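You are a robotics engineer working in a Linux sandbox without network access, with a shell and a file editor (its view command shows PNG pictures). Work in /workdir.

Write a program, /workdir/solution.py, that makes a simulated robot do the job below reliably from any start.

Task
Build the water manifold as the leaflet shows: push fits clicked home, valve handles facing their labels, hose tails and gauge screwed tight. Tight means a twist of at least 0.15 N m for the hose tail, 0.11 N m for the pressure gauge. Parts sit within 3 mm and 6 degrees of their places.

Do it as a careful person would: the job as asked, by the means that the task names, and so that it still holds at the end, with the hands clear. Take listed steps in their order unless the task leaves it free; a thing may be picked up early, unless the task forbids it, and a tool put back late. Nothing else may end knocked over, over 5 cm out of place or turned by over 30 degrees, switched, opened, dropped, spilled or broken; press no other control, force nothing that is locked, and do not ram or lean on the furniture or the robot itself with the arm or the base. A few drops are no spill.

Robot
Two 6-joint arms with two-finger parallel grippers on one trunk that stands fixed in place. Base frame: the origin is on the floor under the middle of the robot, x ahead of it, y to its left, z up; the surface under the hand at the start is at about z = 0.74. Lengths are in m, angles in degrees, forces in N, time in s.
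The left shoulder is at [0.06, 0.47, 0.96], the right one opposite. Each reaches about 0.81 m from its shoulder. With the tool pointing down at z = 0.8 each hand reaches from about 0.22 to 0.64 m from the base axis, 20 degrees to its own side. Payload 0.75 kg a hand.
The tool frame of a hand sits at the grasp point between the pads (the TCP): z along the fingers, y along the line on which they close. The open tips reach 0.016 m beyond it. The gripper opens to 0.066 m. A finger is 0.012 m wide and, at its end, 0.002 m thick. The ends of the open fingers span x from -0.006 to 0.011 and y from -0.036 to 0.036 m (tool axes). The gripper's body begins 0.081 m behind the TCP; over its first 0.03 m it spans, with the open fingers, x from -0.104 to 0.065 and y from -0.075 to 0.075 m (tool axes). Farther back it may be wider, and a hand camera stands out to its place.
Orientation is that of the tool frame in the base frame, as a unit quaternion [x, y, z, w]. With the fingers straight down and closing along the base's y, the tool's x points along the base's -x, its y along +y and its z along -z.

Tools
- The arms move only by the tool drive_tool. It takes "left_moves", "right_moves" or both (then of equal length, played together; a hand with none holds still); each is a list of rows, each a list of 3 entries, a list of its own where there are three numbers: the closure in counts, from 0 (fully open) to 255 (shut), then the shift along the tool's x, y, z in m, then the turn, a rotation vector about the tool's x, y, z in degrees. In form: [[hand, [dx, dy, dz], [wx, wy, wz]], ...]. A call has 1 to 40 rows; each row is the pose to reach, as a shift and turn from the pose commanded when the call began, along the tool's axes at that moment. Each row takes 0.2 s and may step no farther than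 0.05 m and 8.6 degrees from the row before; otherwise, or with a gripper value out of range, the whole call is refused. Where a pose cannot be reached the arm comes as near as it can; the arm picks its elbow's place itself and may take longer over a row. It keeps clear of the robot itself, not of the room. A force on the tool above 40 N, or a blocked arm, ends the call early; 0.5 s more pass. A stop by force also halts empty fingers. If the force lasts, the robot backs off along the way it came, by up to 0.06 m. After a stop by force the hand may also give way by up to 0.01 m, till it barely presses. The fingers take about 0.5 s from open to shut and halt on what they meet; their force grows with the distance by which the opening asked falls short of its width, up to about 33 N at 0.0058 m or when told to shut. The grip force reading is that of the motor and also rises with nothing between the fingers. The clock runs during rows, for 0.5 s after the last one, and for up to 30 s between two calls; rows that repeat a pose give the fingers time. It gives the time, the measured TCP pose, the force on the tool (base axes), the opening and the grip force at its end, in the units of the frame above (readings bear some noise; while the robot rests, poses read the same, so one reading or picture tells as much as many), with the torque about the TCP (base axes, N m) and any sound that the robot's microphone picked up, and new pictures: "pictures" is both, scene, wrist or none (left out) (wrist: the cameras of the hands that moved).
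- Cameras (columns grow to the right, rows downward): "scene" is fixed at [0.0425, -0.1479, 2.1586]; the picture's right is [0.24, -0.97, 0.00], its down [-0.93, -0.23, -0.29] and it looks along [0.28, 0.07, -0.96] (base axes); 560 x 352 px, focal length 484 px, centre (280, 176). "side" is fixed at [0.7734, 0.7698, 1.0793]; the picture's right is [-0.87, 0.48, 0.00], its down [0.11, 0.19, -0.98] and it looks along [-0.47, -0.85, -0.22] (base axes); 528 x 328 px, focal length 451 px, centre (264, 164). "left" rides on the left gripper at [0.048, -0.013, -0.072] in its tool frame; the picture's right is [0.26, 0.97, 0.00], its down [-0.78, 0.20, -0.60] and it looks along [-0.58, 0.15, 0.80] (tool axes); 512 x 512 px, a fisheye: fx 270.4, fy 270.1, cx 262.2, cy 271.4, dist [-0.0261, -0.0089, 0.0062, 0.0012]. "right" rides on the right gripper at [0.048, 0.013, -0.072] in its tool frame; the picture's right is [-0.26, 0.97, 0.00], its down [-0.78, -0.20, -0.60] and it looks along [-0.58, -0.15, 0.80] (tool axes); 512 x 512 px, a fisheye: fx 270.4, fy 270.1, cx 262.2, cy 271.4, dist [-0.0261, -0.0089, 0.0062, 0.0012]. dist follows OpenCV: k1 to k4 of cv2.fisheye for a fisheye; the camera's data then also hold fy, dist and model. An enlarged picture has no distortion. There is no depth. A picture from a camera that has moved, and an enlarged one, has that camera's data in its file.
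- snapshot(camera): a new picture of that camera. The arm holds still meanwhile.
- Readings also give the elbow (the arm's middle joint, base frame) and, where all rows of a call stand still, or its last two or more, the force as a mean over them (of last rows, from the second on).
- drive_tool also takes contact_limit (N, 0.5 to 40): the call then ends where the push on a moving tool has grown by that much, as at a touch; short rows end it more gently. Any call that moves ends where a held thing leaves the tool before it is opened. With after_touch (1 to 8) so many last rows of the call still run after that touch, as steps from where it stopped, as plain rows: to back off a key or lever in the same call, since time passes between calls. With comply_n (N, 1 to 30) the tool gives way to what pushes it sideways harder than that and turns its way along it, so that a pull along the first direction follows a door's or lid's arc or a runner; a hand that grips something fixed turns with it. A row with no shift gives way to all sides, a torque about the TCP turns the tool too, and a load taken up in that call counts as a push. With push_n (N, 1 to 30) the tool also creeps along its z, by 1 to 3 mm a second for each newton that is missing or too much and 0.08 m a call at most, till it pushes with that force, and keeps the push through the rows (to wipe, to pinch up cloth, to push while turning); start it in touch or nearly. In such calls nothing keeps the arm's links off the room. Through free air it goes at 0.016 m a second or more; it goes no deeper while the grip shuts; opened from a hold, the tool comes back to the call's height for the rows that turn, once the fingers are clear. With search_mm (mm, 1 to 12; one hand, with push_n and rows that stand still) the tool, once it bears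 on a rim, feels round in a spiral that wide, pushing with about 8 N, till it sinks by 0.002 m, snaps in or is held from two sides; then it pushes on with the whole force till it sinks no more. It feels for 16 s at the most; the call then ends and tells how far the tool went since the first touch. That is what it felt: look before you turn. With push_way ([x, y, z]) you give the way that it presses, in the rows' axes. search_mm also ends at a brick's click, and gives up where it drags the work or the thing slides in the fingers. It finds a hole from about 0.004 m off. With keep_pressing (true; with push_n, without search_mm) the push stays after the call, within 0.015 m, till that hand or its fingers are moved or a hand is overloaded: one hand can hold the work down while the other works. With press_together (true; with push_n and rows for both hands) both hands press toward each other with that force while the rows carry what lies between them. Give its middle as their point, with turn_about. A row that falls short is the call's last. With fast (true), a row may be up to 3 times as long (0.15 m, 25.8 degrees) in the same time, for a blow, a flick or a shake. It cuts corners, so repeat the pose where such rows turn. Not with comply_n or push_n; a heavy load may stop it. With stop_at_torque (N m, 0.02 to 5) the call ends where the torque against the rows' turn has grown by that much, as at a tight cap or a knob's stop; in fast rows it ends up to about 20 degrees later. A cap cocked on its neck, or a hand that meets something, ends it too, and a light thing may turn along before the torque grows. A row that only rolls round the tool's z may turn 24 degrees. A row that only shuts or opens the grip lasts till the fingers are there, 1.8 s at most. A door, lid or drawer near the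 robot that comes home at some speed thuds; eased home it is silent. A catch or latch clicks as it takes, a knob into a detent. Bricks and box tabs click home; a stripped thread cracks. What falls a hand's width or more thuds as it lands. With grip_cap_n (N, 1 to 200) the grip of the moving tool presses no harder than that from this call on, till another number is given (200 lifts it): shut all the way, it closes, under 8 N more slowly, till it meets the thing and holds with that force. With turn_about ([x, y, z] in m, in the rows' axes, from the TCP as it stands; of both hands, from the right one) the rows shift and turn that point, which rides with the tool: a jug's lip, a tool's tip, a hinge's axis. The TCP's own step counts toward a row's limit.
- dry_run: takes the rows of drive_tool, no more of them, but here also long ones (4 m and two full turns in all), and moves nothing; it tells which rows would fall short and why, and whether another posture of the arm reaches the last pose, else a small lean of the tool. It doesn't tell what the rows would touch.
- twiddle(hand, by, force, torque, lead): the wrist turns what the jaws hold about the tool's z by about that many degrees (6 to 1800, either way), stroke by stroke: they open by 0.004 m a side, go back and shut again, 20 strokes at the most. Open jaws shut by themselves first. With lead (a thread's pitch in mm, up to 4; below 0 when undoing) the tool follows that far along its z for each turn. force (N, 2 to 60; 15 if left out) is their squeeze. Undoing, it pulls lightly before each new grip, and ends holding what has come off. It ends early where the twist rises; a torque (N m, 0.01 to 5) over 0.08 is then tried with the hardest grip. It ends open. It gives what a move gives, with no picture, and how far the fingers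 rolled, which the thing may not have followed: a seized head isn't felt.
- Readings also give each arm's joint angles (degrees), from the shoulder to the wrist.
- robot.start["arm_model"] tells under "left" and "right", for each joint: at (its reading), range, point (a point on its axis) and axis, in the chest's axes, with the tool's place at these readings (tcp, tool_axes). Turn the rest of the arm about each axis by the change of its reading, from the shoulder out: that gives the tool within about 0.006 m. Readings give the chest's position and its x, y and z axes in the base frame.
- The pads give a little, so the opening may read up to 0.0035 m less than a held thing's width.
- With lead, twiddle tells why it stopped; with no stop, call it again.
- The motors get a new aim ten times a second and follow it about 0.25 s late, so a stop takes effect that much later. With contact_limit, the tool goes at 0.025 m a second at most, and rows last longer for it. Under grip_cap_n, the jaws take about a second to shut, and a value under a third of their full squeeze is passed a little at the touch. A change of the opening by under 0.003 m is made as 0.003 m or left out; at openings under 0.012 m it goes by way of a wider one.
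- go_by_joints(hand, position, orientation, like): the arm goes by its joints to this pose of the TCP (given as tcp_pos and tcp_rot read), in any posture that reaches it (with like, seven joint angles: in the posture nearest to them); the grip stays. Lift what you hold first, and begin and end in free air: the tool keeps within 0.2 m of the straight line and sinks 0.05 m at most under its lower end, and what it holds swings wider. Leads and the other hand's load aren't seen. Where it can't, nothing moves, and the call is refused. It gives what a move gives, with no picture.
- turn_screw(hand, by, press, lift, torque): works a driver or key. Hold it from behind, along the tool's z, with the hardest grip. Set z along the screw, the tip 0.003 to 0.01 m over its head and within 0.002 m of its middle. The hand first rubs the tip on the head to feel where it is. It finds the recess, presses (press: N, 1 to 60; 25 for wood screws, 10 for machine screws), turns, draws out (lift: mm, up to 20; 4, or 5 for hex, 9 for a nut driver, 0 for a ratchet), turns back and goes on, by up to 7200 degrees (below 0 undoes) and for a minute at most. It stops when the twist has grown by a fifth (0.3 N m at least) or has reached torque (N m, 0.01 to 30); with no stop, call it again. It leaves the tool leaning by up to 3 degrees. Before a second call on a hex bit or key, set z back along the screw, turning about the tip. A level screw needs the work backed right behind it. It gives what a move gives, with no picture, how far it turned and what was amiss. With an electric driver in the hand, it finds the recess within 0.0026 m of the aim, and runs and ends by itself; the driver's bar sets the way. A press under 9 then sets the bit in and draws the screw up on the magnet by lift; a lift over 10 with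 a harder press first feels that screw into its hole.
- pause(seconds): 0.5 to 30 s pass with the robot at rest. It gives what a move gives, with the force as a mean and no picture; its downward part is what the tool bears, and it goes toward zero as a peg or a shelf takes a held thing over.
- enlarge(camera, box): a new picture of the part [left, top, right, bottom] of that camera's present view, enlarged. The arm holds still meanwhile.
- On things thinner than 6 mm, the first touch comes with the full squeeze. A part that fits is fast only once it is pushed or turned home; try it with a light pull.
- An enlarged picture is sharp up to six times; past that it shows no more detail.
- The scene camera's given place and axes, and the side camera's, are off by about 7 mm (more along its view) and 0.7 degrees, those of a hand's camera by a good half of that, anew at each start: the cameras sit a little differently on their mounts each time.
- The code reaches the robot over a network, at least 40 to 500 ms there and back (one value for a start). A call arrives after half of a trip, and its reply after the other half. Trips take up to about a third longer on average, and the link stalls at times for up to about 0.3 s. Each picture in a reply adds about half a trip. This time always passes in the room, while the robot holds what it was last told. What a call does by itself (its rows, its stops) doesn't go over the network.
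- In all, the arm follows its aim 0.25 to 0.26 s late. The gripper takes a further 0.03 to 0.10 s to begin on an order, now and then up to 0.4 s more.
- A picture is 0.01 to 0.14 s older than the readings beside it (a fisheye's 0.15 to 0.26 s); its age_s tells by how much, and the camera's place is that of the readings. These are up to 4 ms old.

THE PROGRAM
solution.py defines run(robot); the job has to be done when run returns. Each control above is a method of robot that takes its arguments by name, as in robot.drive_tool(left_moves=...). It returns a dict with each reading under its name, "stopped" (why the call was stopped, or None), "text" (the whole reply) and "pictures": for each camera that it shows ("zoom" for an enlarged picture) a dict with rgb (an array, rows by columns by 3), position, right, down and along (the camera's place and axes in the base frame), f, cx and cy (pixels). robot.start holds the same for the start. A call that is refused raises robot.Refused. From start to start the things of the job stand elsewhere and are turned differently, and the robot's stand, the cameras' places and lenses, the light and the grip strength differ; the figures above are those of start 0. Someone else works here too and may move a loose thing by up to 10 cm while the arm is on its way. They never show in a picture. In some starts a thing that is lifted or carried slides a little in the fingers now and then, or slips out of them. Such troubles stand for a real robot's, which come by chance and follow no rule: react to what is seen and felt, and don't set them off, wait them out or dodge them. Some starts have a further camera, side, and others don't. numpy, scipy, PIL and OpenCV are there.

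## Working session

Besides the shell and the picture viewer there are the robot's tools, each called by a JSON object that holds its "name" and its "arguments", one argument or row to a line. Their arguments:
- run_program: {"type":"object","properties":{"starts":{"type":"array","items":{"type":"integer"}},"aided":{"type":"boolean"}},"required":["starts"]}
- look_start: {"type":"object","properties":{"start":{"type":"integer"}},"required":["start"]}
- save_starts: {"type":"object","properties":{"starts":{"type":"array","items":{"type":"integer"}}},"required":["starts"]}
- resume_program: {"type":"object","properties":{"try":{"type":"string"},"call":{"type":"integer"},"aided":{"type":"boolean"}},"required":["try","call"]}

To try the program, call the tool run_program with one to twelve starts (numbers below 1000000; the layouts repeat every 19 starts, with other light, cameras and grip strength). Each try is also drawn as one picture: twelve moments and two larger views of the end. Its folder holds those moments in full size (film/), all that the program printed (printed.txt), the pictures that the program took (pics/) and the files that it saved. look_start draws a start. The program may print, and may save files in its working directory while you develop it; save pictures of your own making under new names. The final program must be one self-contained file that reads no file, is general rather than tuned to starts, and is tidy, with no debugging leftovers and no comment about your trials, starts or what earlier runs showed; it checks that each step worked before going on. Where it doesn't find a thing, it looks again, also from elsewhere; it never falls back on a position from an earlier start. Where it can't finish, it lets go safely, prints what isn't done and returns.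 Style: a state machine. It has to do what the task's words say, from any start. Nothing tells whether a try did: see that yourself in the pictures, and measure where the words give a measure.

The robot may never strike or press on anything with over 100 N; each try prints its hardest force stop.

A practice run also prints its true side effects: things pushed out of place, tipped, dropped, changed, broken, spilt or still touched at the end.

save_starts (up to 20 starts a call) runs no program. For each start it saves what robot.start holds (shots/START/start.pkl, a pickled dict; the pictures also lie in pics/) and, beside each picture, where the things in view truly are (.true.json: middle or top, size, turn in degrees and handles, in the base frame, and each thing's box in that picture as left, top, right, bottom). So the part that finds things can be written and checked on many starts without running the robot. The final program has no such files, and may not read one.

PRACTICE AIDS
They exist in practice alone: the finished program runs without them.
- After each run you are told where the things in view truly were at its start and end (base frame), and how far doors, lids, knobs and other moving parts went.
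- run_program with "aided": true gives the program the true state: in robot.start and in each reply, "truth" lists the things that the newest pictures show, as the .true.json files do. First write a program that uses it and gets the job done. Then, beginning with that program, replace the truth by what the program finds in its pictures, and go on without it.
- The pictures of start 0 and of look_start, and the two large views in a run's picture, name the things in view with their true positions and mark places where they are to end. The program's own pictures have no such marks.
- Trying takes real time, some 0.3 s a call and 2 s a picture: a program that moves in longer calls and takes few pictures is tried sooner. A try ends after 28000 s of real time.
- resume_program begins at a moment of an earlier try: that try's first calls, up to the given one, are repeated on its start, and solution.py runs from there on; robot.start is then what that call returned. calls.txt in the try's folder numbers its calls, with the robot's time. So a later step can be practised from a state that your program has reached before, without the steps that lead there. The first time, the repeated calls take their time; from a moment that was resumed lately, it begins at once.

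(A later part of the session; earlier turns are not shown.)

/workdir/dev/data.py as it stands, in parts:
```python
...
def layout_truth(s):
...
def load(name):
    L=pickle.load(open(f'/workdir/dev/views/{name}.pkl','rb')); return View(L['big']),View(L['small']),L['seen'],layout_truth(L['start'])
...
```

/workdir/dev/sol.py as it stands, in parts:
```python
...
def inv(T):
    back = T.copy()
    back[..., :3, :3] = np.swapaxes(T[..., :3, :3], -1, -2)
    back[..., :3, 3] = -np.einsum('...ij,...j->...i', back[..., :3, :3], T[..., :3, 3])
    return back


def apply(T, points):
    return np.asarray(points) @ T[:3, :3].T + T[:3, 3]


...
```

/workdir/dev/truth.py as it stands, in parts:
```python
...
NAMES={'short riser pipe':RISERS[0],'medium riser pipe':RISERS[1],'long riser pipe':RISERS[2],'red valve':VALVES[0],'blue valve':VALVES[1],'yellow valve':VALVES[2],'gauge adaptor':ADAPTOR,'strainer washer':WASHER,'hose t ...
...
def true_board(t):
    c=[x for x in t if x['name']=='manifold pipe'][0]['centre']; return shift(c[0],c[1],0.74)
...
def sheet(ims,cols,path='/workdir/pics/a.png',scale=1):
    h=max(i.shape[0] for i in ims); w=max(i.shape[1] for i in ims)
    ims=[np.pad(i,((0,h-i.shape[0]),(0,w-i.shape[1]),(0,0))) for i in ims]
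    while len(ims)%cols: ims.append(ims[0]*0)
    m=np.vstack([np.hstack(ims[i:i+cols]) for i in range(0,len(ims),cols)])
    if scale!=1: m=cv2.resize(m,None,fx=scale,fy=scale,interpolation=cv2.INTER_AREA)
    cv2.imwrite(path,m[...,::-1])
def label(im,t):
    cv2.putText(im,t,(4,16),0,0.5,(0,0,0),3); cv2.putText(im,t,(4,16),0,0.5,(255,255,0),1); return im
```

```bash
cd /workdir && cat src/70_hands.py dev/log.py dev/x5.py
```

```text
# ------------------------------------------------------------------------ looking and handling
PARKED = np.array([5.0, -28, 112, 0, 95, 0])


class Hands:
    """Moves the arms among the parts, and looks through their cameras."""

    def __init__(self, robot, arms, plan):
        self.robot, self.arms, self.plan = robot, arms, plan
        self.held = self.in_hand = self.width = None

    def find_mount(self, arm):
        """Where the hand camera really sits, from where it sees the open finger tips.

        The brighter of two pictures, pixel by pixel, leaves little but the fingers dark."""
        picture = dict(arm.grip(WIDEST, 200, hold=1, pictures='wrist')['pictures'][arm.side])
        if self.robot.start[arm.side + '_opening'] > WIDEST - MM and arm.side in self.robot.start['pictures']:
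            picture['rgb'] = np.maximum(picture['rgb'], self.robot.start['pictures'][arm.side]['rgb'])
        view = View(picture)
        stated = inv(view.stated) @ forward(arm.side, arm.q)
        tips = finger_solids(WIDEST, FINGER[:2], 0)
        starts = [search([view], tips, shift(z=k * 0.006) @ stated, spread(3, 0.1, inv(stated))) for k in range(-2, 3)]
        fits = [refine([view], tips, stated, spread(4, 0.3, inv(stated)), start=start) for start in starts]
        arm.mount = max(fits, key=lambda fit: fit.share).T

    def fixed(self):
        """The solids of the board, with the bodies of the parts that are fast on it."""
        return BOARD + [part.solids[0].moved(part.T) for part in self.plan.parts if part.state == 'fast']

    def scenery(self, arm, *spared):
        """What the hand camera may see besides the fixed solids, as bodies for the fits."""
        seen = inv(arm.camera())
        bodies = [(finger_solids(arm.opening), arm.mount), (TABLE, seen)]
        for part in self.plan.parts:
            if part not in spared:
                T = arm.mount @ self.in_hand if part is self.held else seen @ part.T
                bodies.append((part.solids[part.state == 'fast':], T))
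        return bodies

    def look(self, arm):
        """Takes a picture once the arm is at rest, and corrects the arm's calibration by the board in it."""
        if arm.side not in arm.reply.get('pictures', {}):
            arm.send([arm.command] * 2, pictures='wrist')
        view = View(arm.reply['pictures'][arm.side])
        doubt = 2 * arm.board_doubt() + spread(1.5, 0.5, arm.tool())
        at_hand = adjoint(inv(arm.tool())) @ doubt @ adjoint(inv(arm.tool())).T
        unsure = np.trace(at_hand[:3, :3]) > (4.5 * MM) ** 2
        for method in (refine, align)[int(unsure):]:
            fit = method([view], self.fixed(), inv(arm.camera()), doubt, self.scenery(arm))
            if fit.share > 0.55 and fit.count > 60:
                arm.calibrate(fit)
                break
        return view

    def close_up(self, arm, view, points, margin):
        """An enlarged picture of some points on the board, with a margin around them."""
        seen = apply(inv(arm.camera()), np.reshape(points, (-1, 3)))
        uv, reach = view.project(seen), view.f * margin / norm(seen, axis=1)[:, None]
        low, high = (uv - reach).min(0), (uv + reach).max(0)
        half = np.clip((high - low).max() / 2, 45, 150)
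        corner = np.clip((low + high) / 2 - half, 0, view.size - 2 * half)
        box = np.r_[corner, corner + 2 * half].round().astype(int).tolist()
        return View(self.robot.enlarge(camera=arm.side, box=box)['pictures']['zoom'])

    def travel(self, arm, q):
        load = [part_spheres(self.held.kind, self.in_hand)] if self.held else []
        for stop in self.plan.path(arm, q, load):
            arm.go(stop)

    def fit(self, arm, views, part, T, doubt, method=align):
        """Fits a part that is expected at T on the board; gives its pose there and the fit."""
        seen = inv(arm.camera())
        others = BOARD + [p.solids[0].moved(p.T) for p in self.plan.parts if p.state == 'fast' and p is not part]
        fit = method(views, part.solids, seen @ T, doubt, self.scenery(arm, part) + [(others, seen)])
        return arm.camera() @ fit.T, fit

    def locate(self, arm, part):
        """Corrects a resting part's pose by a close look."""
        view = self.look(arm)
        close = self.close_up(arm, view, part.middle, part.kind.size + 0.012)
        doubt = spread([4, 4, 1.5], [3, 3, 8], inv(part.T) @ shift(*part.middle))
        T, fit = self.fit(arm, [close], part, part.T, doubt)
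        if part.kind.family == 'riser':
            other = self.fit(arm, [close], part, T @ shift(z=part.kind.length) @ ry(180), doubt, refine)
            log('   flip', round(fit.share, 2), round(other[1].share, 2))
            T, fit = max((T, fit), other, key=lambda option: option[1].share)
        log('locate', part.kind.name, round(fit.share, 2), show(inv(shift(*part.middle)) @ T @ inv(part.T) @ shift(*part.middle)))
        if fit.share < part.kind.sure:
            raise Trouble(f'the {part.kind.name} is not where it was seen')
        part.T = tidy(part.kind, T)

    def reach(self, arm, tool):
        """Moves the open fingers in around a part."""
        arm.line(tool @ shift(z=-0.03))
        arm.line(tool, pace=0.012)
        miss = arm.settle(np.zeros(3), tool[:3, 3], 1.2 * MM, 2)
        log('   reach miss', (miss * 1000).round(1), arm.bias.round(2))

    def clasp(self, arm, part, tool, width):
        """Shuts the fingers on a part."""
        arm.grip(0, part.kind.squeeze, hold=1)
        if not -0.007 < arm.opening - width < 0.003:
            raise Trouble(f'the fingers did not close on the {part.kind.name}')
        self.held, self.in_hand, self.width = part, inv(tool) @ part.T, width
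        if part.kind is WASHER:
            across, squash = self.in_hand[1, :3] * [1, 1, 0], 1 - (arm.opening + 0.5 * MM) / width
            part.solids = [WASHER.solids[0].moved(pose(np.eye(3) - squash * np.outer(across, across), (0, 0, 0)))]

    def pick(self, arm, part, place, fitting):
        """Takes a part with a grip that suits the place it is bound for, and lifts it."""
        near = None
        for _ in range(4):
            grip = self.plan.grip(arm, part, place, fitting, near)
            if grip is None:
                raise Trouble(f'no grip on the {part.kind.name}')
            tool, q, width, opening = grip
            if near is not None and np.abs(q - near).max() < 20:
                break
            self.travel(arm, arm.joints(backed_off(tool), q[4] < 0))
            arm.grip(opening, 200, hold=1, pictures='wrist')
            self.locate(arm, part)
            near = q
        if abs(arm.opening - opening) > 2 * MM:
            arm.grip(opening)
        self.reach(arm, tool)
        self.clasp(arm, part, tool, width)
        log('pick', part.kind.name, arm.side, 'width', width, arm.opening, arm.reply[arm.side + '_finger_force'])
        part.state = 'held'
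        arm.line(lifted(arm.tool()), pace=0.015, hold=2, pictures='wrist')
        self.see_held(arm, self.look(arm), 3, 6)

    def see_held(self, arm, view, mm, degrees):
        """Measures how the held part sits between the fingers."""
        part, T = self.held, arm.tool() @ self.in_hand
        close = self.close_up(arm, view, apply(T, part.kind.corners), 0.006)
        doubt = spread([mm, 0.5, mm], [1, degrees, 1], inv(self.in_hand))
        if not part.kind.is_round:
            doubt += spread(0, [0, 0, degrees])
        T, fit = self.fit(arm, [close], part, T, doubt)
        log('held', part.kind.name, round(fit.share, 2), round(fit.count), show(inv(arm.tool()) @ T @ inv(self.in_hand)))
        if fit.share < part.kind.sure:
            raise Trouble(f'the {part.kind.name} is not seen in the hand')
        self.in_hand = inv(arm.tool()) @ T

    def carry(self, arm, place, height, fitting=False):
        """Brings the held part over a place; gives the tool's pose there and how wide to open."""
        way = self.plan.placing(arm, self.held, self.in_hand, self.width, place, fitting)
        if way is None:
            raise Trouble(f'the {self.held.kind.name} cannot be held at its place')
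        tool, q, opening = way
        self.travel(arm, arm.joints(lifted(tool), q[4] < 0))
        arm.line(shift(z=height) @ tool, hold=2, pictures='wrist')
        return tool, opening

    def let_go(self, arm, opening, state):
        """Opens the fingers and backs away along them."""
        part = self.held
        part.T, part.state, part.solids, self.held = arm.tool() @ self.in_hand, state, part.kind.solids, None
        arm.grip(opening, 200, hold=1)
        arm.line(backed_off(arm.tool()), pace=0.014, hold=2, pictures='wrist')

    def set_down(self, arm, place):
        tool, opening = self.carry(arm, place, 0.015)
        self.see_held(arm, self.look(arm), 1.5, 3)
        part = self.held
        T = upright_to(tool @ self.in_hand, place)
        tool = T @ inv(self.in_hand)
        arm.line(shift(z=-0.3 * MM) @ tool, pace=0.005)
        log('set down', (arm.settle(self.in_hand[:3, 3], T[:3, 3] - [0, 0, 0.3 * MM], MM, 2) * 1000).round(1), arm.force.round(1))
        self.let_go(arm, opening, 'loose')
        part.T = place
        self.locate(arm, part)

    def seen_shift(self, arm, view, point):
        """How far from its nominal place this arm now finds a point of the manifold."""
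        close = self.close_up(arm, view, point - [0, 0, 0.012], 0.03)
        doubt = arm.board_doubt() + spread(0.7, 0.1, shift(*point))
        fit = refine([view, close], self.fixed(), inv(arm.camera()), doubt, self.scenery(arm), reaches=(6, 3))
        log('   shift', round(fit.share, 2), round(fit.count), ((apply(arm.camera() @ fit.T, point) - point) * 1000).round(1))
        return shift(*(apply(arm.camera() @ fit.T, point) - point) * (fit.share > 0.4))

    def offer(self, arm, goal, height):
        """Lines the held part up over the mouth of its place, which lies so high over the goal.

        Gives the part's pose at the goal, as this arm finds it, and how wide to open there."""
        tool, opening = self.carry(arm, goal, height + 0.008, True)
        view = self.look(arm)
        self.see_held(arm, view, 1.5, 3)
        place = upright_to(tool @ self.in_hand, self.seen_shift(arm, view, goal[:3, 3] + [0, 0, height]) @ goal)
        arm.line(shift(z=height + 0.003) @ place @ inv(self.in_hand), pace=0.004)
        arm.settle(self.in_hand[:3, 3], place[:3, 3] + [0, 0, height + 0.002], 0.8 * MM, 2)
        return place, opening

    def height(self, arm, place):
        return (arm.tool() @ self.in_hand)[2, 3] - place[2, 3]

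    def bearing_down(self, arm, place, force):
        """The wrench about the TCP of a push down the axis of a place."""
        return np.r_[0, 0, -force, np.cross(place[:3, 3] - arm.tool()[:3, 3], [0, 0, -force])]

    def push(self, arm, place, force, aside=(0, 0)):
        """Pushes the held part a step down toward its place, with about that force."""
        tool = shift(*aside, self.height(arm, place) - 0.003) @ place @ inv(self.in_hand)
        arm.follow([arm.joints(tool)], hold=1, wrench=self.bearing_down(arm, place, force))
        state(arm, self, place, f'push {force}')

    def ease(self, arm):
        """Takes the push off, and leaves the hand where it is."""
        arm.way *= 0.3
        arm.follow([arm.q], wrench=np.zeros(6))

    def take_standing(self, part, angle):
        """Puts open fingers around a part on the manifold, to turn it by the angle or a part of it.

        Gives the arm, the tool's pose, the width, the opening and the angle of one stroke."""
        stroke = self.plan.stroke(part, angle)
        if stroke is None:
            raise Trouble(f'no grip to turn the {part.kind.name}')
        arm, tool, q, width, opening, angle = stroke
        self.make_room(arm)
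        self.travel(arm, arm.joints(backed_off(tool), q[4] < 0))
        arm.grip(opening, 200, hold=1, pictures='wrist')
        moved = self.seen_shift(arm, self.look(arm), part.middle)
        self.reach(arm, moved @ tool)
        log('  stroke', arm.side, 'lean', angle_between(tool[:3, 2], [0, 0, -1]).round(), 'w', width, 'a', angle, q.round())
        return arm, moved @ part.T, moved @ tool, width, opening, angle

    def make_room(self, arm):
        for other in self.arms:
            if other is not arm and np.abs(other.q - PARKED).max() > 5:
                self.travel(other, PARKED)

    @staticmethod
    def swing(arm, axis, tool, start, end, **options):
        """Turns the tool about an upright axis from one angle to another; gives the angle reached."""
        angles = np.linspace(start, end, int(abs(end - start) / 6.5) + 2)[1:]
        arm.follow(arm.joints(axis @ rz(angles) @ inv(axis) @ tool), **options)
        middle = (start + end) / 2
        return middle + wrap(heading((arm.tool() @ inv(tool))[:3, 0]) - middle)
import sys,pickle,time
sys.path.insert(0,'/workdir/dev')
LOG=open('log.txt','w'); CLOCK=[0.0]; CALLS=[]; SAID=[]
def log(*a): print(f'{CLOCK[0]:6.1f}',*a,file=LOG,flush=True)
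def show(T):
    d=untwist(T); return f'{(d[:3]*1000).round(1)} {deg(d[3:]).round(1)}'
np.set_printoptions(suppress=True,linewidth=200,precision=3)
_take=Arm.take
def take(arm,reply):
    r=_take(arm,reply); CLOCK[0]=reply.get('t',CLOCK[0])
    if reply.get('stopped'): log('STOP',reply['stopped'])
    for line in reply.get('text','').splitlines():
        if line.startswith('heard') or not line.startswith(('t:','left_','right_','chest','truth','stopped')) and line.strip() and 'joints allow' not in line: log('  TEXT',line[:200])
    CALLS.append((CLOCK[0],arm.side,getattr(arm,'command',None),arm.q,arm.force,arm.torque,arm.way.copy(),arm.bias.copy(),arm.opening))
    return r
Arm.take=take
def state(arm,H,goal,t):
    T=arm.tool()@H.in_hand; log('   ',t,show(inv(shift(*goal[:3,3]))@T@inv(goal)@shift(*goal[:3,3])),'F',arm.force.round(1),'T',arm.torque.round(2))
FITS=[]
_fit=Hands.fit
def fit_(H,arm,views,part,T,doubt,method=align):
    T2,f=_fit(H,arm,views,part,T,doubt,method)
    if f.share<0.55:
        import truth
        seen=inv(arm.camera()); o=H.scenery(arm,part)+[(BOARD,seen)]
        FITS.append(truth.label(truth.draw(views[-1],[(part.solids,seen@T,(255,0,0)),(part.solids,f.T,(0,255,0))],o,gamma=0.6),f'{CLOCK[0]:.0f} {part.kind.name} {f.share:.2f}'))
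    return T2,f
Hands.fit=fit_
_path=Planner.path
def path_(plan,arm,goal,load=()):
    try: return _path(plan,arm,goal,load)
    except Trouble:
        pickle.dump(dict(parts=[(p.kind.name,p.T,p.state) for p in plan.parts],leaflet=[(b.frame,b.half) for b in plan.leaflet],arm=(arm.side,arm.q,arm.board,arm.offsets,arm.opening),goal=goal,load=load),open(f'path{CLOCK[0]:.0f}.pkl','wb')); raise
Planner.path=path_
def wrap_up():
    import truth
    pickle.dump(CALLS,open('calls.pkl','wb'))
    if FITS: truth.sheet(FITS[:20],4,'fits.png',0.7)
def setup(robot):
    import truth,t18
    arms=[Arm(robot,s,shift(0.49,0,0.74)) for s in('left','right')]
    for a in arms: a.go(PARKED)
    rep=robot.snapshot(camera='scene'); view=View(rep['pictures']['scene']); seen=find_board(view); B=level_board(view,seen)
    big=stitched_view(robot,'scene',view,seen)
    plan=Planner(arms); H=Hands(robot,arms,plan); plan.leaflet=[Block(shift(0.19,0,0)@ry(28)@shift(0.01,0,0.15),[0.01,0.34,0.15])]
    tr=robot.start['truth']; TB=truth.true_board(tr); own={k.name:k for k in KINDS}
    tr=rep['truth']
    for x in tr:
        if x['name'] in truth.NAMES:
            k=own[truth.NAMES[x['name']].name]; hs=t18.hyps(x,TB)
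            sc=[refine([big],k.solids,seen@T,spread(1,2,shift(*k.middle)),[(BOARD,seen),(TABLE,seen)],pitch=3) for T in hs]
            plan.parts.append(Part(k,tidy(k,hs[int(np.argmax([f.share for f in sc]))])))
    for a,s in zip(arms,(1,-1)):
        a.board=B
        H.travel(a,a.joints(shift(-0.12,s*0.2,0.16)@tool_turn(-s*20,15),False)); H.find_mount(a); H.look(a)
        for T in (shift(-0.03,s*0.1,0.17)@tool_turn(-s*10,45),shift(-0.05,s*0.2,0.15)@tool_turn(-s*70,25)):
            q=a.joints(T,False)
            if np.isfinite(joint_cost(q)): H.travel(a,q); H.look(a)
        log(a.side,a.offsets.round(2),(a.board-TB)[:3,3]*1000)
        H.travel(a,PARKED)
    G={key:(own[k.name],T) for key,(k,T) in t18.goals().items()}
    return arms,plan,H,G,TB

def tell(reply,TB,part,what=''):
    import truth
    for x in reply.get('truth',[]):
        if x['name']=='manifold pipe' or (x['name'] in truth.NAMES and norm(apply(inv(TB),x['centre'])-part.middle)<0.06):
            what+=f" | {x['name'].split()[-1]} {(apply(inv(TB),x['centre'])*1000).round()} y{x['yaw']} t{x.get('tilt')}"
    log('  truth',what)
def see_standing(H,arm,part,goal):
    view=H.look(arm); moved=H.seen_shift(arm,view,part.middle); close=H.close_up(arm,view,part.middle,part.kind.size+0.006)
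    T,f=H.fit(arm,[close],part,moved@upright_to(part.T,shift(*goal[:2,3],part.T[2,3])),spread([0.7,0.7,2.5],[0.7,0.7,5]))
    T=inv(moved)@T; log('  standing',round(f.share,2),(T-goal)[:3,3]*1000,heading(T[:3,0]).round(1))
    part.T=upright_to(T,shift(*goal[:2,3],T[2,3]))
def insert(H,arm,goal,TB):
    part=H.held; k=part.kind; height=k.seat-0.0045*(k is WASHER)
    place,opening=H.offer(arm,goal,height); state(arm,H,place,'offered'); arm.heard=''
    fit=k.family in('riser','valve','adaptor')
    arm.line(shift(z=max(height-0.007,0) if k is not GAUGE else height-0.003)@place@inv(H.in_hand),pace=0.003); state(arm,H,place,'lowered')
    for F in (6,12,18,24,30,34,38) if fit else () if k is WASHER else (2,4,6):
        H.push(arm,place,F)
        if 'snap' in arm.heard: break
    H.ease(arm); state(arm,H,place,'eased')
    H.let_go(arm,opening,'laid'); tell(arm.reply,TB,part); see_standing(H,arm,part,goal)
    if 'snap' in arm.heard: part.state='fast'; part.T=upright_to(part.T,goal)
    elif fit: log('NO SNAP')
    if k is WASHER:
        tool=place@inv(H.in_hand); top=shift(*place[:2,3],place[2,3]-0.0045+k.length)
        tool=top@pose(tool[:3,:3],(0,0,0))@shift(-0.004,0,-0.016)
        arm.grip(0.017); arm.line(shift(z=0.012)@tool); H.in_hand=inv(tool)@top; arm.settle(np.zeros(3),tool[:3,3]+[0,0,0.008],MM,2)
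        arm.line(shift(z=0.002)@tool,pace=0.003)
        for F in (3,8,14,20): H.push(arm,top,F)
        arm.line(shift(z=0.01)@tool); arm.line(backed_off(shift(z=0.01)@tool),hold=2,pictures='wrist'); tell(arm.reply,TB,part); see_standing(H,arm,part,goal)
def turn_valve(H,part,TB,goal,test=False):
    for n in range(4):
        ang=-wrap(heading(part.T[:3,0]))
        if abs(ang)<2.5: break
        arm,T,tool,width,opening,a=H.take_standing(part,ang); T0=part.T; part.T=T
        H.clasp(arm,part,tool,width); part.T=T0; state(arm,H,T,'gripped')
        got=H.swing(arm,T,tool,0,a,wrench=H.bearing_down(arm,T,2)); state(arm,H,T@rz(a),f'turned {a:.0f} {got:.0f}')
        if test and abs(a)>40:
            test=False; s=np.sign(a)
            for lim in (0.15,0.2,0.25,0.3,0.4):
                H.ease(arm); t0=arm.torque[2]; g0=got
                got=H.swing(arm,T,tool,got,a-s*30,wrench=H.bearing_down(arm,T,2),stop_at_torque=lim); log('   LIMIT',lim,bool(arm.reply['stopped']),round(got-g0),t0.round(2),arm.torque[2].round(2))
                got=H.swing(arm,T,tool,got,a,wrench=H.bearing_down(arm,T,2))
        H.ease(arm); H.let_go(arm,opening,'fast'); part.T=upright_to(part.T,goal); tell(arm.reply,TB,part); see_standing(H,arm,part,goal); part.T=upright_to(part.T,goal)
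def screw(H,part,TB,limit,goal):
    arm,T,tool,width,opening,a=H.take_standing(part,-1080); total=0; stops=0; T0=part.T
    while total<2000 and stops<2:
        part.T=T; H.clasp(arm,part,tool,width); t0=arm.torque[2]
        got=H.swing(arm,T,tool,0,a,wrench=H.bearing_down(arm,T,3),stop_at_torque=limit); D=inv(T)@arm.tool()@inv(tool)@T
        total-=got; stops+=bool(arm.reply['stopped'])
        msg=f'total {total:.0f} got {got:.0f} d{(D[:3,3]*1000).round(1)} tz {t0:.2f} {arm.torque[2]:.2f} F {arm.force.round()} op {arm.opening}'
        H.held=None; arm.grip(opening,200)
        d=shift(z=got/360*0.0014); T=d@T; tool=d@tool; T0=d@T0
        H.swing(arm,T,tool,got,0,hold=1,pictures='wrist'); tell(arm.reply,TB,part,msg)
    part.T=T0; arm.line(backed_off(arm.tool()),pace=0.014,hold=2,pictures='wrist'); see_standing(H,arm,part,goal)
def run(robot):
    import traceback,truth
    t0=time.process_time(); arms,plan,H,G,TB=setup(robot); done={}
    try:
      for n,key in enumerate([(0,0),(1,0),(2,0),(3,0),(0,1),(1,1),(2,1),(0,2),(1,2),(2,2),(2,3),(1,3),(0,3)]):
        k,goal=G[key]; c=[p for p in plan.parts if p.kind is k and p.state=='loose']
        if not c or (key[1] and (key[0],key[1]-1-(k is TAIL)) not in done): continue
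        p=min(c,key=lambda p:norm(p.middle-goal[:3,3]))
        arm=None
        try:
            for leg in range(3):
                cost,arm,place=plan.route(p,goal); log('==',k.name,round(cost,1),arm and arm.side,place is goal)
                if arm is None: break
                H.make_room(arm); H.pick(arm,p,place,place is goal)
                if place is goal:
                    insert(H,arm,goal,TB); done[key]=p
                    if k.family=='valve': turn_valve(H,p,TB,goal,True)
                    if k is WASHER: p.blocks=lambda:[]
                    if k in(TAIL,GAUGE): screw(H,p,TB,0.15,goal)
                    break
                H.set_down(arm,place)
        except Trouble as e:
            log('TROUBLE',e); p.state='lost'
            for arm in arms:
                if np.abs(arm.q-PARKED).max()>5:
                    H.held=None; arm.grip(0.06,200); arm.line(backed_off(arm.tool())); H.travel(arm,PARKED)
      for a in arms: H.travel(a,PARKED)
    except Exception: log(traceback.format_exc())
    log('cpu',time.process_time()-t0); wrap_up()
```

```bash
cd /workdir && cat dev/data.py dev/truth.py dev/t18.py dev/t23.py dev/t24.py build.py dev/lg.sh dev/pick.py; ls dev/views; ls runs
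```

```text
"""collects the stitched overhead views of all runs into views/NAME.pkl"""
from truth import *
import os
os.makedirs('/workdir/dev/views',exist_ok=True)
def pic(f):
    d=json.load(open(f.replace('.png','.json'))); d['rgb']=cv2.imread(f)[...,::-1].copy(); return d
def layout_truth(s):
    out=[]
    files=glob.glob(f'/workdir/shots/{s%19}/pics/*.true.json')
    lists=[json.load(open(f))['things'] for f in files]
    lists+=[pickle.load(open(d+'/log.pkl','rb'))['truth'] for d in glob.glob('/workdir/runs/012_start*') if int(d.split('start')[1])%19==s%19]
    for l in lists:
        for x in l:
            if not any(y['name']==x['name'] and norm(np.subtract(x['centre'],y['centre']))<0.012 for y in out): out.append(x)
    return out
class Replay:
    def __init__(s,files): s.files=list(files)
    def enlarge(s,**k): return dict(pictures=dict(zoom=pic(s.files.pop(0))))
def load(name):
    L=pickle.load(open(f'/workdir/dev/views/{name}.pkl','rb')); return View(L['big']),View(L['small']),L['seen'],layout_truth(L['start'])
def asdict(v):
    r,d,a,p=v.stated[:3].T; return dict(rgb=v.rgb,f=v.focal[0],fy=v.focal[1],cx=v.centre[0],cy=v.centre[1],right=r,down=d,along=a,position=p)
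def names(): return sorted((os.path.basename(f)[:-4] for f in glob.glob('/workdir/dev/views/*.pkl')),key=int)
if __name__=='__main__':
  for d in sorted(glob.glob('/workdir/runs/0*_start*')):
    s=int(d.split('start')[1])
    if os.path.exists(f'/workdir/dev/views/{s}.pkl'): continue
    fs=sorted(glob.glob(d+'/pics/*.png'))
    sc=[i for i,f in enumerate(fs) if f.endswith('_scene.png') and not f.endswith('000_scene.png') and i+1<len(fs) and 'zoom' in fs[i+1]]
    if not sc or int(os.path.basename(d)[:3])<11: continue
    view=View(pic(fs[sc[0]])); seen=find_board(view)
    try: big=stitched_view(Replay([f for f in fs[sc[0]+1:] if 'zoom' in f]),'scene',view,seen)
    except Exception as e: print(d,e); continue
    pickle.dump(dict(big=asdict(big),small=asdict(view),seen=seen,start=s),open(f'/workdir/dev/views/{s}.pkl','wb'))
    print(s,s%19,big.rgb.shape,inv(seen)[:3,3].round(2),len([x for x in layout_truth(s) if x['name'] in NAMES]),any('leaflet' in x['name'] for x in layout_truth(s)))
from sol import *
import json,glob,pickle
np.set_printoptions(suppress=True,linewidth=200,precision=2)
NAMES={'short riser pipe':RISERS[0],'medium riser pipe':RISERS[1],'long riser pipe':RISERS[2],'red valve':VALVES[0],'blue valve':VALVES[1],'yellow valve':VALVES[2],'gauge adaptor':ADAPTOR,'strainer washer':WASHER,'hose tail':TAIL,'pressure gauge':GAUGE}
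def things(s): return json.load(open(glob.glob(f'/workdir/shots/{s%19}/pics/*scene*.true.json')[0]))['things']
def true_board(t):
    c=[x for x in t if x['name']=='manifold pipe'][0]['centre']; return shift(c[0],c[1],0.74)
def true_mid(k): return k.middle-[0.008*(not k.is_round),0,0]
def guesses(x,B,azs=None):
    k=NAMES[x['name']]; out=[]
    if azs is None: azs=np.arange(0,360,15) if x['tilt']>5 else [0]
    for az in azs:
        for roll in ((0,) if k.is_round else (116,-116,90,-90,70,-70,150,-150,0) if x['tilt']>20 else np.arange(0,360,20)):
            R=rz(az)@ry(x['tilt'])@rz(roll); out.append(inv(B)@shift(*(x['centre']-apply(R,true_mid(k))))@R)
    return out
def draw(view,items,others=(),scale=1,gamma=0.7,im=None):
    if im is None: im=cv2.resize((255*(view.rgb/255.)**gamma).astype(np.uint8),None,fx=scale,fy=scale,interpolation=cv2.INTER_CUBIC)
    for solids,T,col in items:
        e=Edges(view,solids,T,others)
        for p in view.project(apply(T,e.points)): cv2.circle(im,(int((p[0]*scale-.5)*16),int((p[1]*scale-.5)*16)),12,col,-1,cv2.LINE_AA,4)
    return im
def sheet(ims,cols,path='/workdir/pics/a.png',scale=1):
    h=max(i.shape[0] for i in ims); w=max(i.shape[1] for i in ims)
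    ims=[np.pad(i,((0,h-i.shape[0]),(0,w-i.shape[1]),(0,0))) for i in ims]
    while len(ims)%cols: ims.append(ims[0]*0)
    m=np.vstack([np.hstack(ims[i:i+cols]) for i in range(0,len(ims),cols)])
    if scale!=1: m=cv2.resize(m,None,fx=scale,fy=scale,interpolation=cv2.INTER_AREA)
    cv2.imwrite(path,m[...,::-1])
def label(im,t):
    cv2.putText(im,t,(4,16),0,0.5,(0,0,0),3); cv2.putText(im,t,(4,16),0,0.5,(255,255,0),1); return im
from truth import *
import time,sys
def hyps(x,B):
    k=NAMES[x['name']]; out=[]
    for az in ((x['yaw']+90,x['yaw']-90) if x['tilt']>5 else [0]):
        for roll in ((0,) if k.is_round else (116,-116) if x['tilt']>20 else np.arange(0,360,20)):
            R=rz(az)@ry(x['tilt'])@rz(roll); out.append(inv(B)@shift(*(x['centre']-apply(R,true_mid(k))))@R)
    return out
def goals():
    G={}
    for i,y in enumerate(SOCKET_Y):
        T=shift(SOCKET_X*MM,y*MM,SOCKET_TOP*MM); st=[RISERS[i],VALVES[i],WASHER,TAIL] if i<3 else [ADAPTOR,GAUGE]
        for n,k in enumerate(st):
            T=T@shift(z=-k.seat); G[i,n]=(k,T@shift(z=0.0045*(k is WASHER))); T=T@shift(z=k.length)
    return G
class R: pass
def fake(s):
    r=R(); r.start=pickle.load(open(f'/workdir/shots/{s}/start.pkl','rb')); return r
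if __name__=='__main__':
  G=goals(); order=[(0,0),(1,0),(2,0),(3,0),(0,1),(1,1),(2,1),(0,2),(1,2),(2,2),(2,3),(1,3),(0,3),(3,1)]
  for s in map(int,sys.argv[1:]):
    tr=things(s); B=true_board(tr); arms=[Arm(fake(s),side,B) for side in('left','right')]
    t=time.time(); plan=Planner(arms); plan.leaflet=[Block(shift(0.19,0,0)@ry(28)@shift(0.01,0,0.15),[0.01,0.34,0.15])]
    rng=np.random.default_rng(s)
    for x in tr:
        if x['name'] in NAMES: h=hyps(x,B); plan.parts.append(Part(NAMES[x['name']],h[rng.integers(len(h))]))
    print('start',s,B[:2,3],len(plan.parts),round(time.time()-t,1))
    for key in order:
        k,goal=G[key]; c=[p for p in plan.parts if p.kind is k and p.state=='loose']
        if not c: continue
        p=min(c,key=lambda p:norm(p.middle-goal[:3,3])); line=f'{k.name:16}{(p.middle*1000).round()} '
        for leg in range(4):
            t=time.time(); cost,arm,place=plan.route(p,goal)
            if arm is None: line+=' NONE'; break
            g=plan.grip(arm,p,place,place is goal)
            if g is None: line+=" NOGRIP"; break
            ih=inv(g[0])@p.T; pl=plan.placing(arm,p,ih,g[2],place,place is goal)
            line+=f' | {arm.side[0]} c{cost:.1f} lean{angle_between(ih[:3,2],[0,0,-1]):.0f} {"goal" if place is goal else "up" if place[2,2]>.9 else "lie"}{"" if pl else "!"} {time.time()-t:.1f}s'
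            p.T=place
            if place is goal: break
        if arm and g and pl and k.family in('valve','tail','gauge'):
            p.T=pl[0]@ih; p.state='laid'
            for n in range(4):
                ang=-wrap(heading(p.T[:3,0])) if k.family=='valve' else -1080
                if abs(ang)<2: break
                st=plan.stroke(p,ang)
                if st is None: line+=' NOSTROKE'; break
                line+=f' [{ang:.0f}: {st[0].side[0]} lean{angle_between(st[1][:3,2],[0,0,-1]):.0f} w{st[3]*1000:.0f} {st[5]:.0f}]'; p.T=p.T@rz(st[5])
                if k.is_round: break
        p.T=goal; p.state='fast'; print(line)
"""true poses of the parts in each overhead view, and the pixels of each material"""
from data import *
import t18
out={}
for n in names():
    big,small,seen,tr=load(n); B=true_board(tr)
    seen=refine([big],BOARD,seen,spread(2,0.2),[(TABLE,seen)],pitch=6).T
    parts=[]
    for x in tr:
        if x['name'] in NAMES:
            k=NAMES[x['name']]; hs=t18.hyps(x,B)
            if not k.is_round: hs+=[h@rz(d) for h in hs for d in(-20,20)] if x['tilt']>20 else []
            fs=[refine([big],k.solids,seen@T,spread(1,3,shift(*k.middle)),[(BOARD,seen),(TABLE,seen)],pitch=3) for T in hs]
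            f=max(fs,key=lambda f:f.share)
            if f.share<0.6:
                fs+=[refine([big],k.solids,seen@T,spread(1,5,shift(*k.middle)),[(BOARD,seen),(TABLE,seen)],pitch=3) for T in guesses(x,B)[::1 if k.is_round else 2]]
                f=max(fs,key=lambda f:f.share)
            parts.append((k.name,inv(seen)@f.T,f.share))
    v,u=np.mgrid[0:big.size[1]:2,0:big.size[0]:2]; uv=np.stack([u,v],-1).reshape(-1,2)+0.5; rays=big.rays(uv)
    own={k.name:k for k in KINDS}
    d0,m0,_=cast([(BOARD,seen),(TABLE,seen)],rays); d,m,nn=cast([(own[a].solids,seen@T) for a,T,_ in parts],rays)
    P=apply(inv(seen),rays*np.minimum(d0,9)[:,None]); inside=(np.abs(P[:,1])<0.5)&(P[:,0]<0.17)&(P[:,0]>-0.22)
    out[n]=dict(seen=seen,parts=parts,back=(m0*inside).reshape(u.shape).astype(np.uint8),front=(m*(d<d0)).reshape(u.shape).astype(np.uint8))
    print(n,' '.join(f'{s:.2f}' for _,_,s in parts))
pickle.dump(out,open('labels.pkl','wb'))
from data import *
Lb=pickle.load(open('labels.pkl','rb')); nm=list(MAT)
rows={}
for n in names():
    big=load(n)[0]; F=big.smooth(0.8)[1][::2,::2]; L=Lb[n]
    lab=np.where(L['front']>0,L['front'],L['back']+32).astype(np.uint8); k=np.ones((3,3),np.uint8)
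    pure=cv2.erode(lab,k)==cv2.dilate(lab,k)
    ref=np.median(F[pure&(lab==32+MAT['board'])],0); rows.setdefault('REF',[]).append((ref,ref*0))
    for c in np.unique(lab):
        f=F[pure&(lab==c)]
        if c%32 and len(f)>8: rows.setdefault(('b ' if c>=32 else 'f ')+nm[c%32],[]).append((np.median(f,0)-ref,f.std(0)))
for k,v in rows.items():
    v=np.array(v); print(f'{k:10}',len(v),v[:,0].mean(0),'between',v[:,0].std(0),'within',v[:,1].mean(0), 'LOOK',(LOOKS[MAT[k[2:]]]-LOOKS[MAT['board']]) if k!='REF' else '')
"""build.py [extra.py ...]: joins src/*.py into dev/sol.py; with extras (or 'final') also into solution.py"""
import glob,sys
s=''.join(open(f).read() for f in sorted(glob.glob('/workdir/src/[0-9]*.py')))
open('/workdir/dev/sol.py','w').write(s)
if sys.argv[1:]:
    open('/workdir/solution.py','w').write(s.rstrip()+'\n'+''.join('\n\n'+open(f).read() for f in sys.argv[1:] if f!='final'))
#!/bin/bash
# lg.sh run from to [pattern]: a run's log between two times
awk -v a=$2 -v b=$3 '$1>=a && $1<=b' /workdir/runs/$1/log.txt | grep -v "joints allow" | grep -E "${4:-.}" | sed -E 's/\| pipe \[[^]]*46.\] y-90.0 t0//; s/ +/ /g; s/\[ /[/g; s/\. / /g; s/\.\]/]/g' | cut -c1-${5:-170}
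"""pick.py run cols scale name... : a sheet of some of a run's pictures"""
import sys,cv2,numpy as np,glob
run=sys.argv[1]; cols=int(sys.argv[2]); sc=float(sys.argv[3]); ims=[]
for n in sys.argv[4:]:
    f=glob.glob(f'/workdir/runs/{run}/pics/{int(n):03d}_*.png')[0] if n.isdigit() else f'/workdir/runs/{run}/{n}'
    im=cv2.imread(f); im=(255*(im/255.)**0.6).astype(np.uint8); cv2.putText(im,n,(4,22),0,0.8,(0,255,255),2); ims.append(im)
h=max(i.shape[0] for i in ims); w=max(i.shape[1] for i in ims)
ims=[np.pad(i,((0,h-i.shape[0]),(0,w-i.shape[1]),(0,0))) for i in ims]
while len(ims)%cols: ims.append(ims[0]*0)
cv2.imwrite('/workdir/pics/a.png',cv2.resize(np.vstack([np.hstack(ims[i:i+cols]) for i in range(0,len(ims),cols)]),None,fx=sc,fy=sc,interpolation=cv2.INTER_AREA))
1.pkl
1007.pkl
1008.pkl
1010.pkl
1011.pkl
1012.pkl
1013.pkl
1016.pkl
1020.pkl
1023.pkl
1024.pkl
1026.pkl
2.pkl
21.pkl
3.pkl
4.pkl
40.pkl
5.pkl
6.pkl
8.pkl
9.pkl
002_start0
003_start13
004_start13
005_start13
006_start2
007_start13
008_start0
009_start0
009_start101
009_start202
010_start2
011_start1007
012_start1008
012_start1010
012_start1011
012_start1012
012_start1013
012_start1016
012_start1020
012_start1023
012_start1024
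012_start1026
013_start1
013_start2
013_start3
014_start1
014_start2
014_start3
015_start2
015_start3
016_start2
016_start3
017_start2
018_start2
018_start3
018_start4
018_start5
018_start8
019_start2
019_start3
019_start5
019_start6
019_start9
020_start2
020_start21
020_start9
021_start2
021_start40
```

View /workdir/start0/pics/000_scene.png

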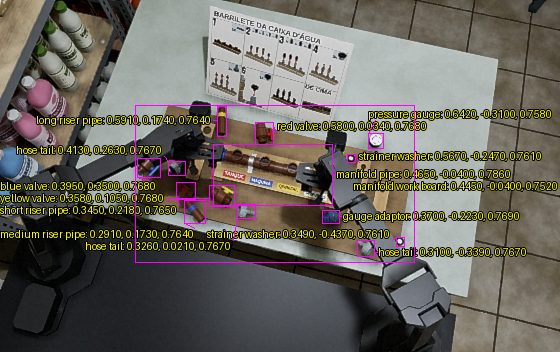

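```bash
cd /workdir && python build.py && cd dev && cat > t25.py <<'E'
from data import *
import sys
ims=[]
for n in sys.argv[1:]:
    big=load(n)[0]; print(n,big.rgb.shape); ims.append(label((255*(big.rgb/255.)**0.8).astype(np.uint8),n))
sheet(ims,2,scale=0.6)
E
python t25.py 1 1007 1013 8
```

```text
1 (894, 1472, 3)
1007 (1041, 1485, 3)
1013 (1369, 1251, 3)
8 (779, 1419, 3)
```

View /workdir/pics/a.png

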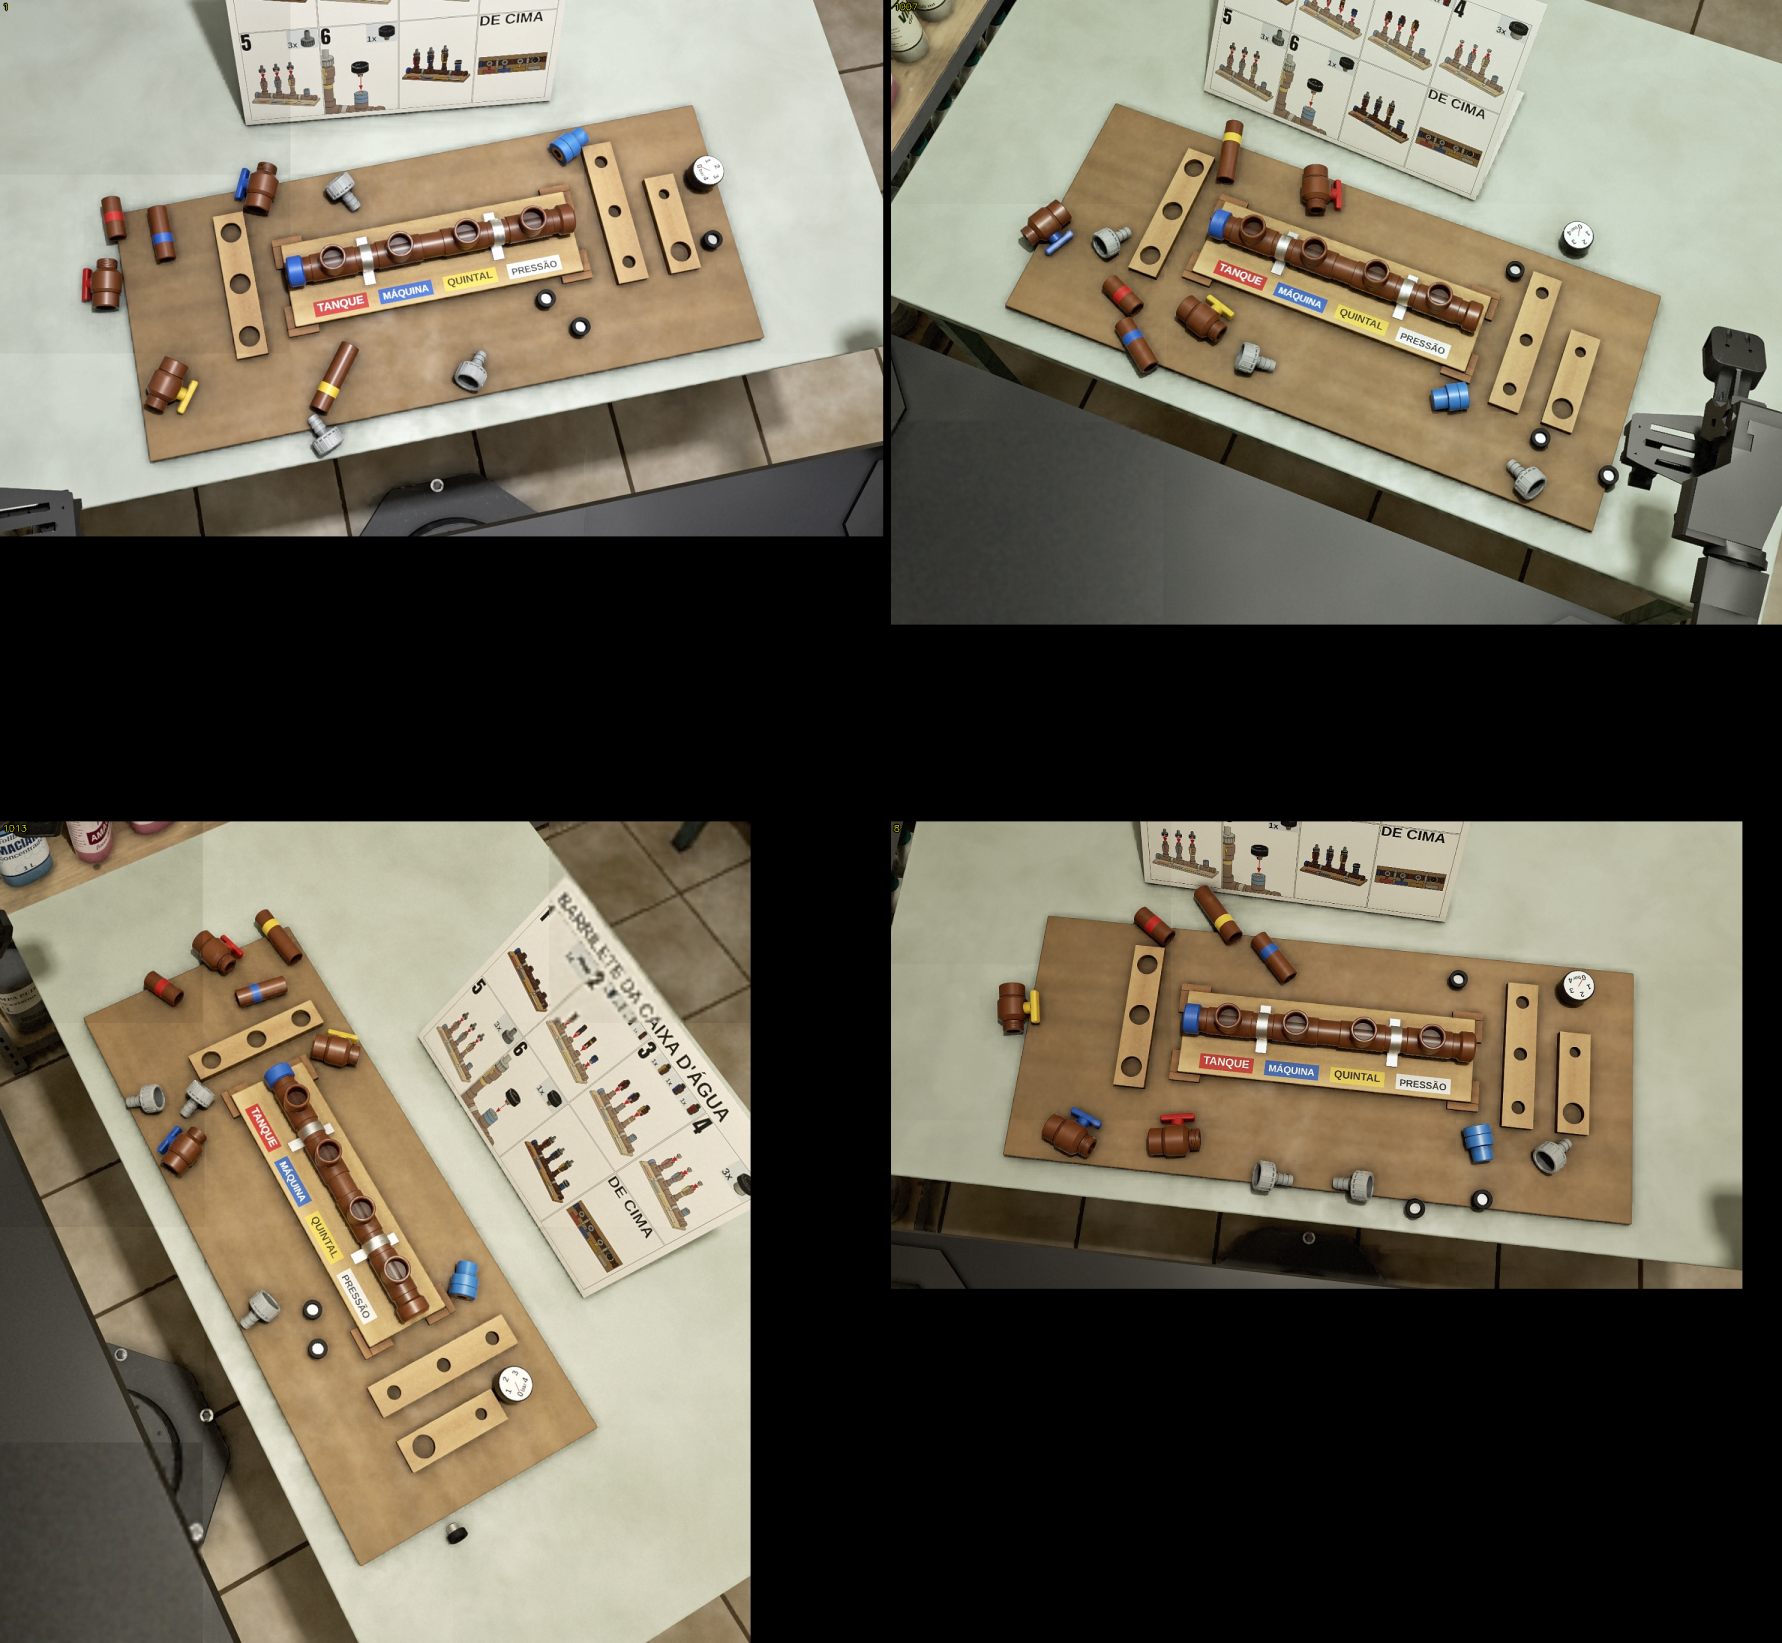

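```bash
cd /workdir/dev && cat > t26.py <<'E'
from data import *
rows={}
for s in range(19):
    tr=layout_truth(s); B=true_board(tr)
    for x in tr:
        if x['name'] in NAMES: rows.setdefault(NAMES[x['name']].family,[]).append((round(x['tilt']),round((x['centre'][2]-0.74)*1000)))
    print(s,[ (np.round(apply(inv(B),x['centre'])*1000).tolist(),x['yaw'],x.get('tilt')) for x in tr if 'leaflet' in x['name']][:1],end=' ')
from collections import Counter
print()
for k,v in rows.items(): print(k,sorted(Counter(v).items()))
E
python t26.py
```

```text
0 [] 1 [] 2 [] 3 [] 4 [] 5 [] 6 [] 7 [] 8 [] 9 [] 10 [] 11 [] 12 [] 13 [] 14 [] 15 [] 16 [] 17 [] 18 [] 
washer [((0, 21), 49), ((8, 10), 1), ((8, 22), 2), ((9, 10), 1), ((9, 22), 2), ((67, 9), 1), ((83, 11), 1)]
riser [((0, 48), 2), ((80, 20), 1), ((89, 24), 3), ((90, 13), 5), ((90, 24), 13), ((90, 25), 27), ((91, 24), 6)]
valve [((68, 24), 1), ((90, 16), 2), ((90, 21), 4), ((90, 23), 1), ((90, 25), 1), ((90, 27), 2), ((90, 28), 41), ((90, 30), 1), ((90, 31), 1), ((90, 32), 2), ((97, 25), 1)]
tail [((86, 19), 2), ((87, 19), 1), ((110, 15), 5), ((110, 27), 1), ((111, 15), 1), ((111, 27), 39), ((112, 27), 1), ((134, 21), 4), ((135, 22), 3)]
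adaptor [((0, 34), 3), ((90, 17), 2), ((90, 28), 1), ((90, 29), 12), ((93, 29), 1)]
gauge [((0, 18), 2), ((0, 30), 13), ((15, 31), 1), ((18, 31), 1), ((90, 32), 1), ((180, 18), 1)]
```

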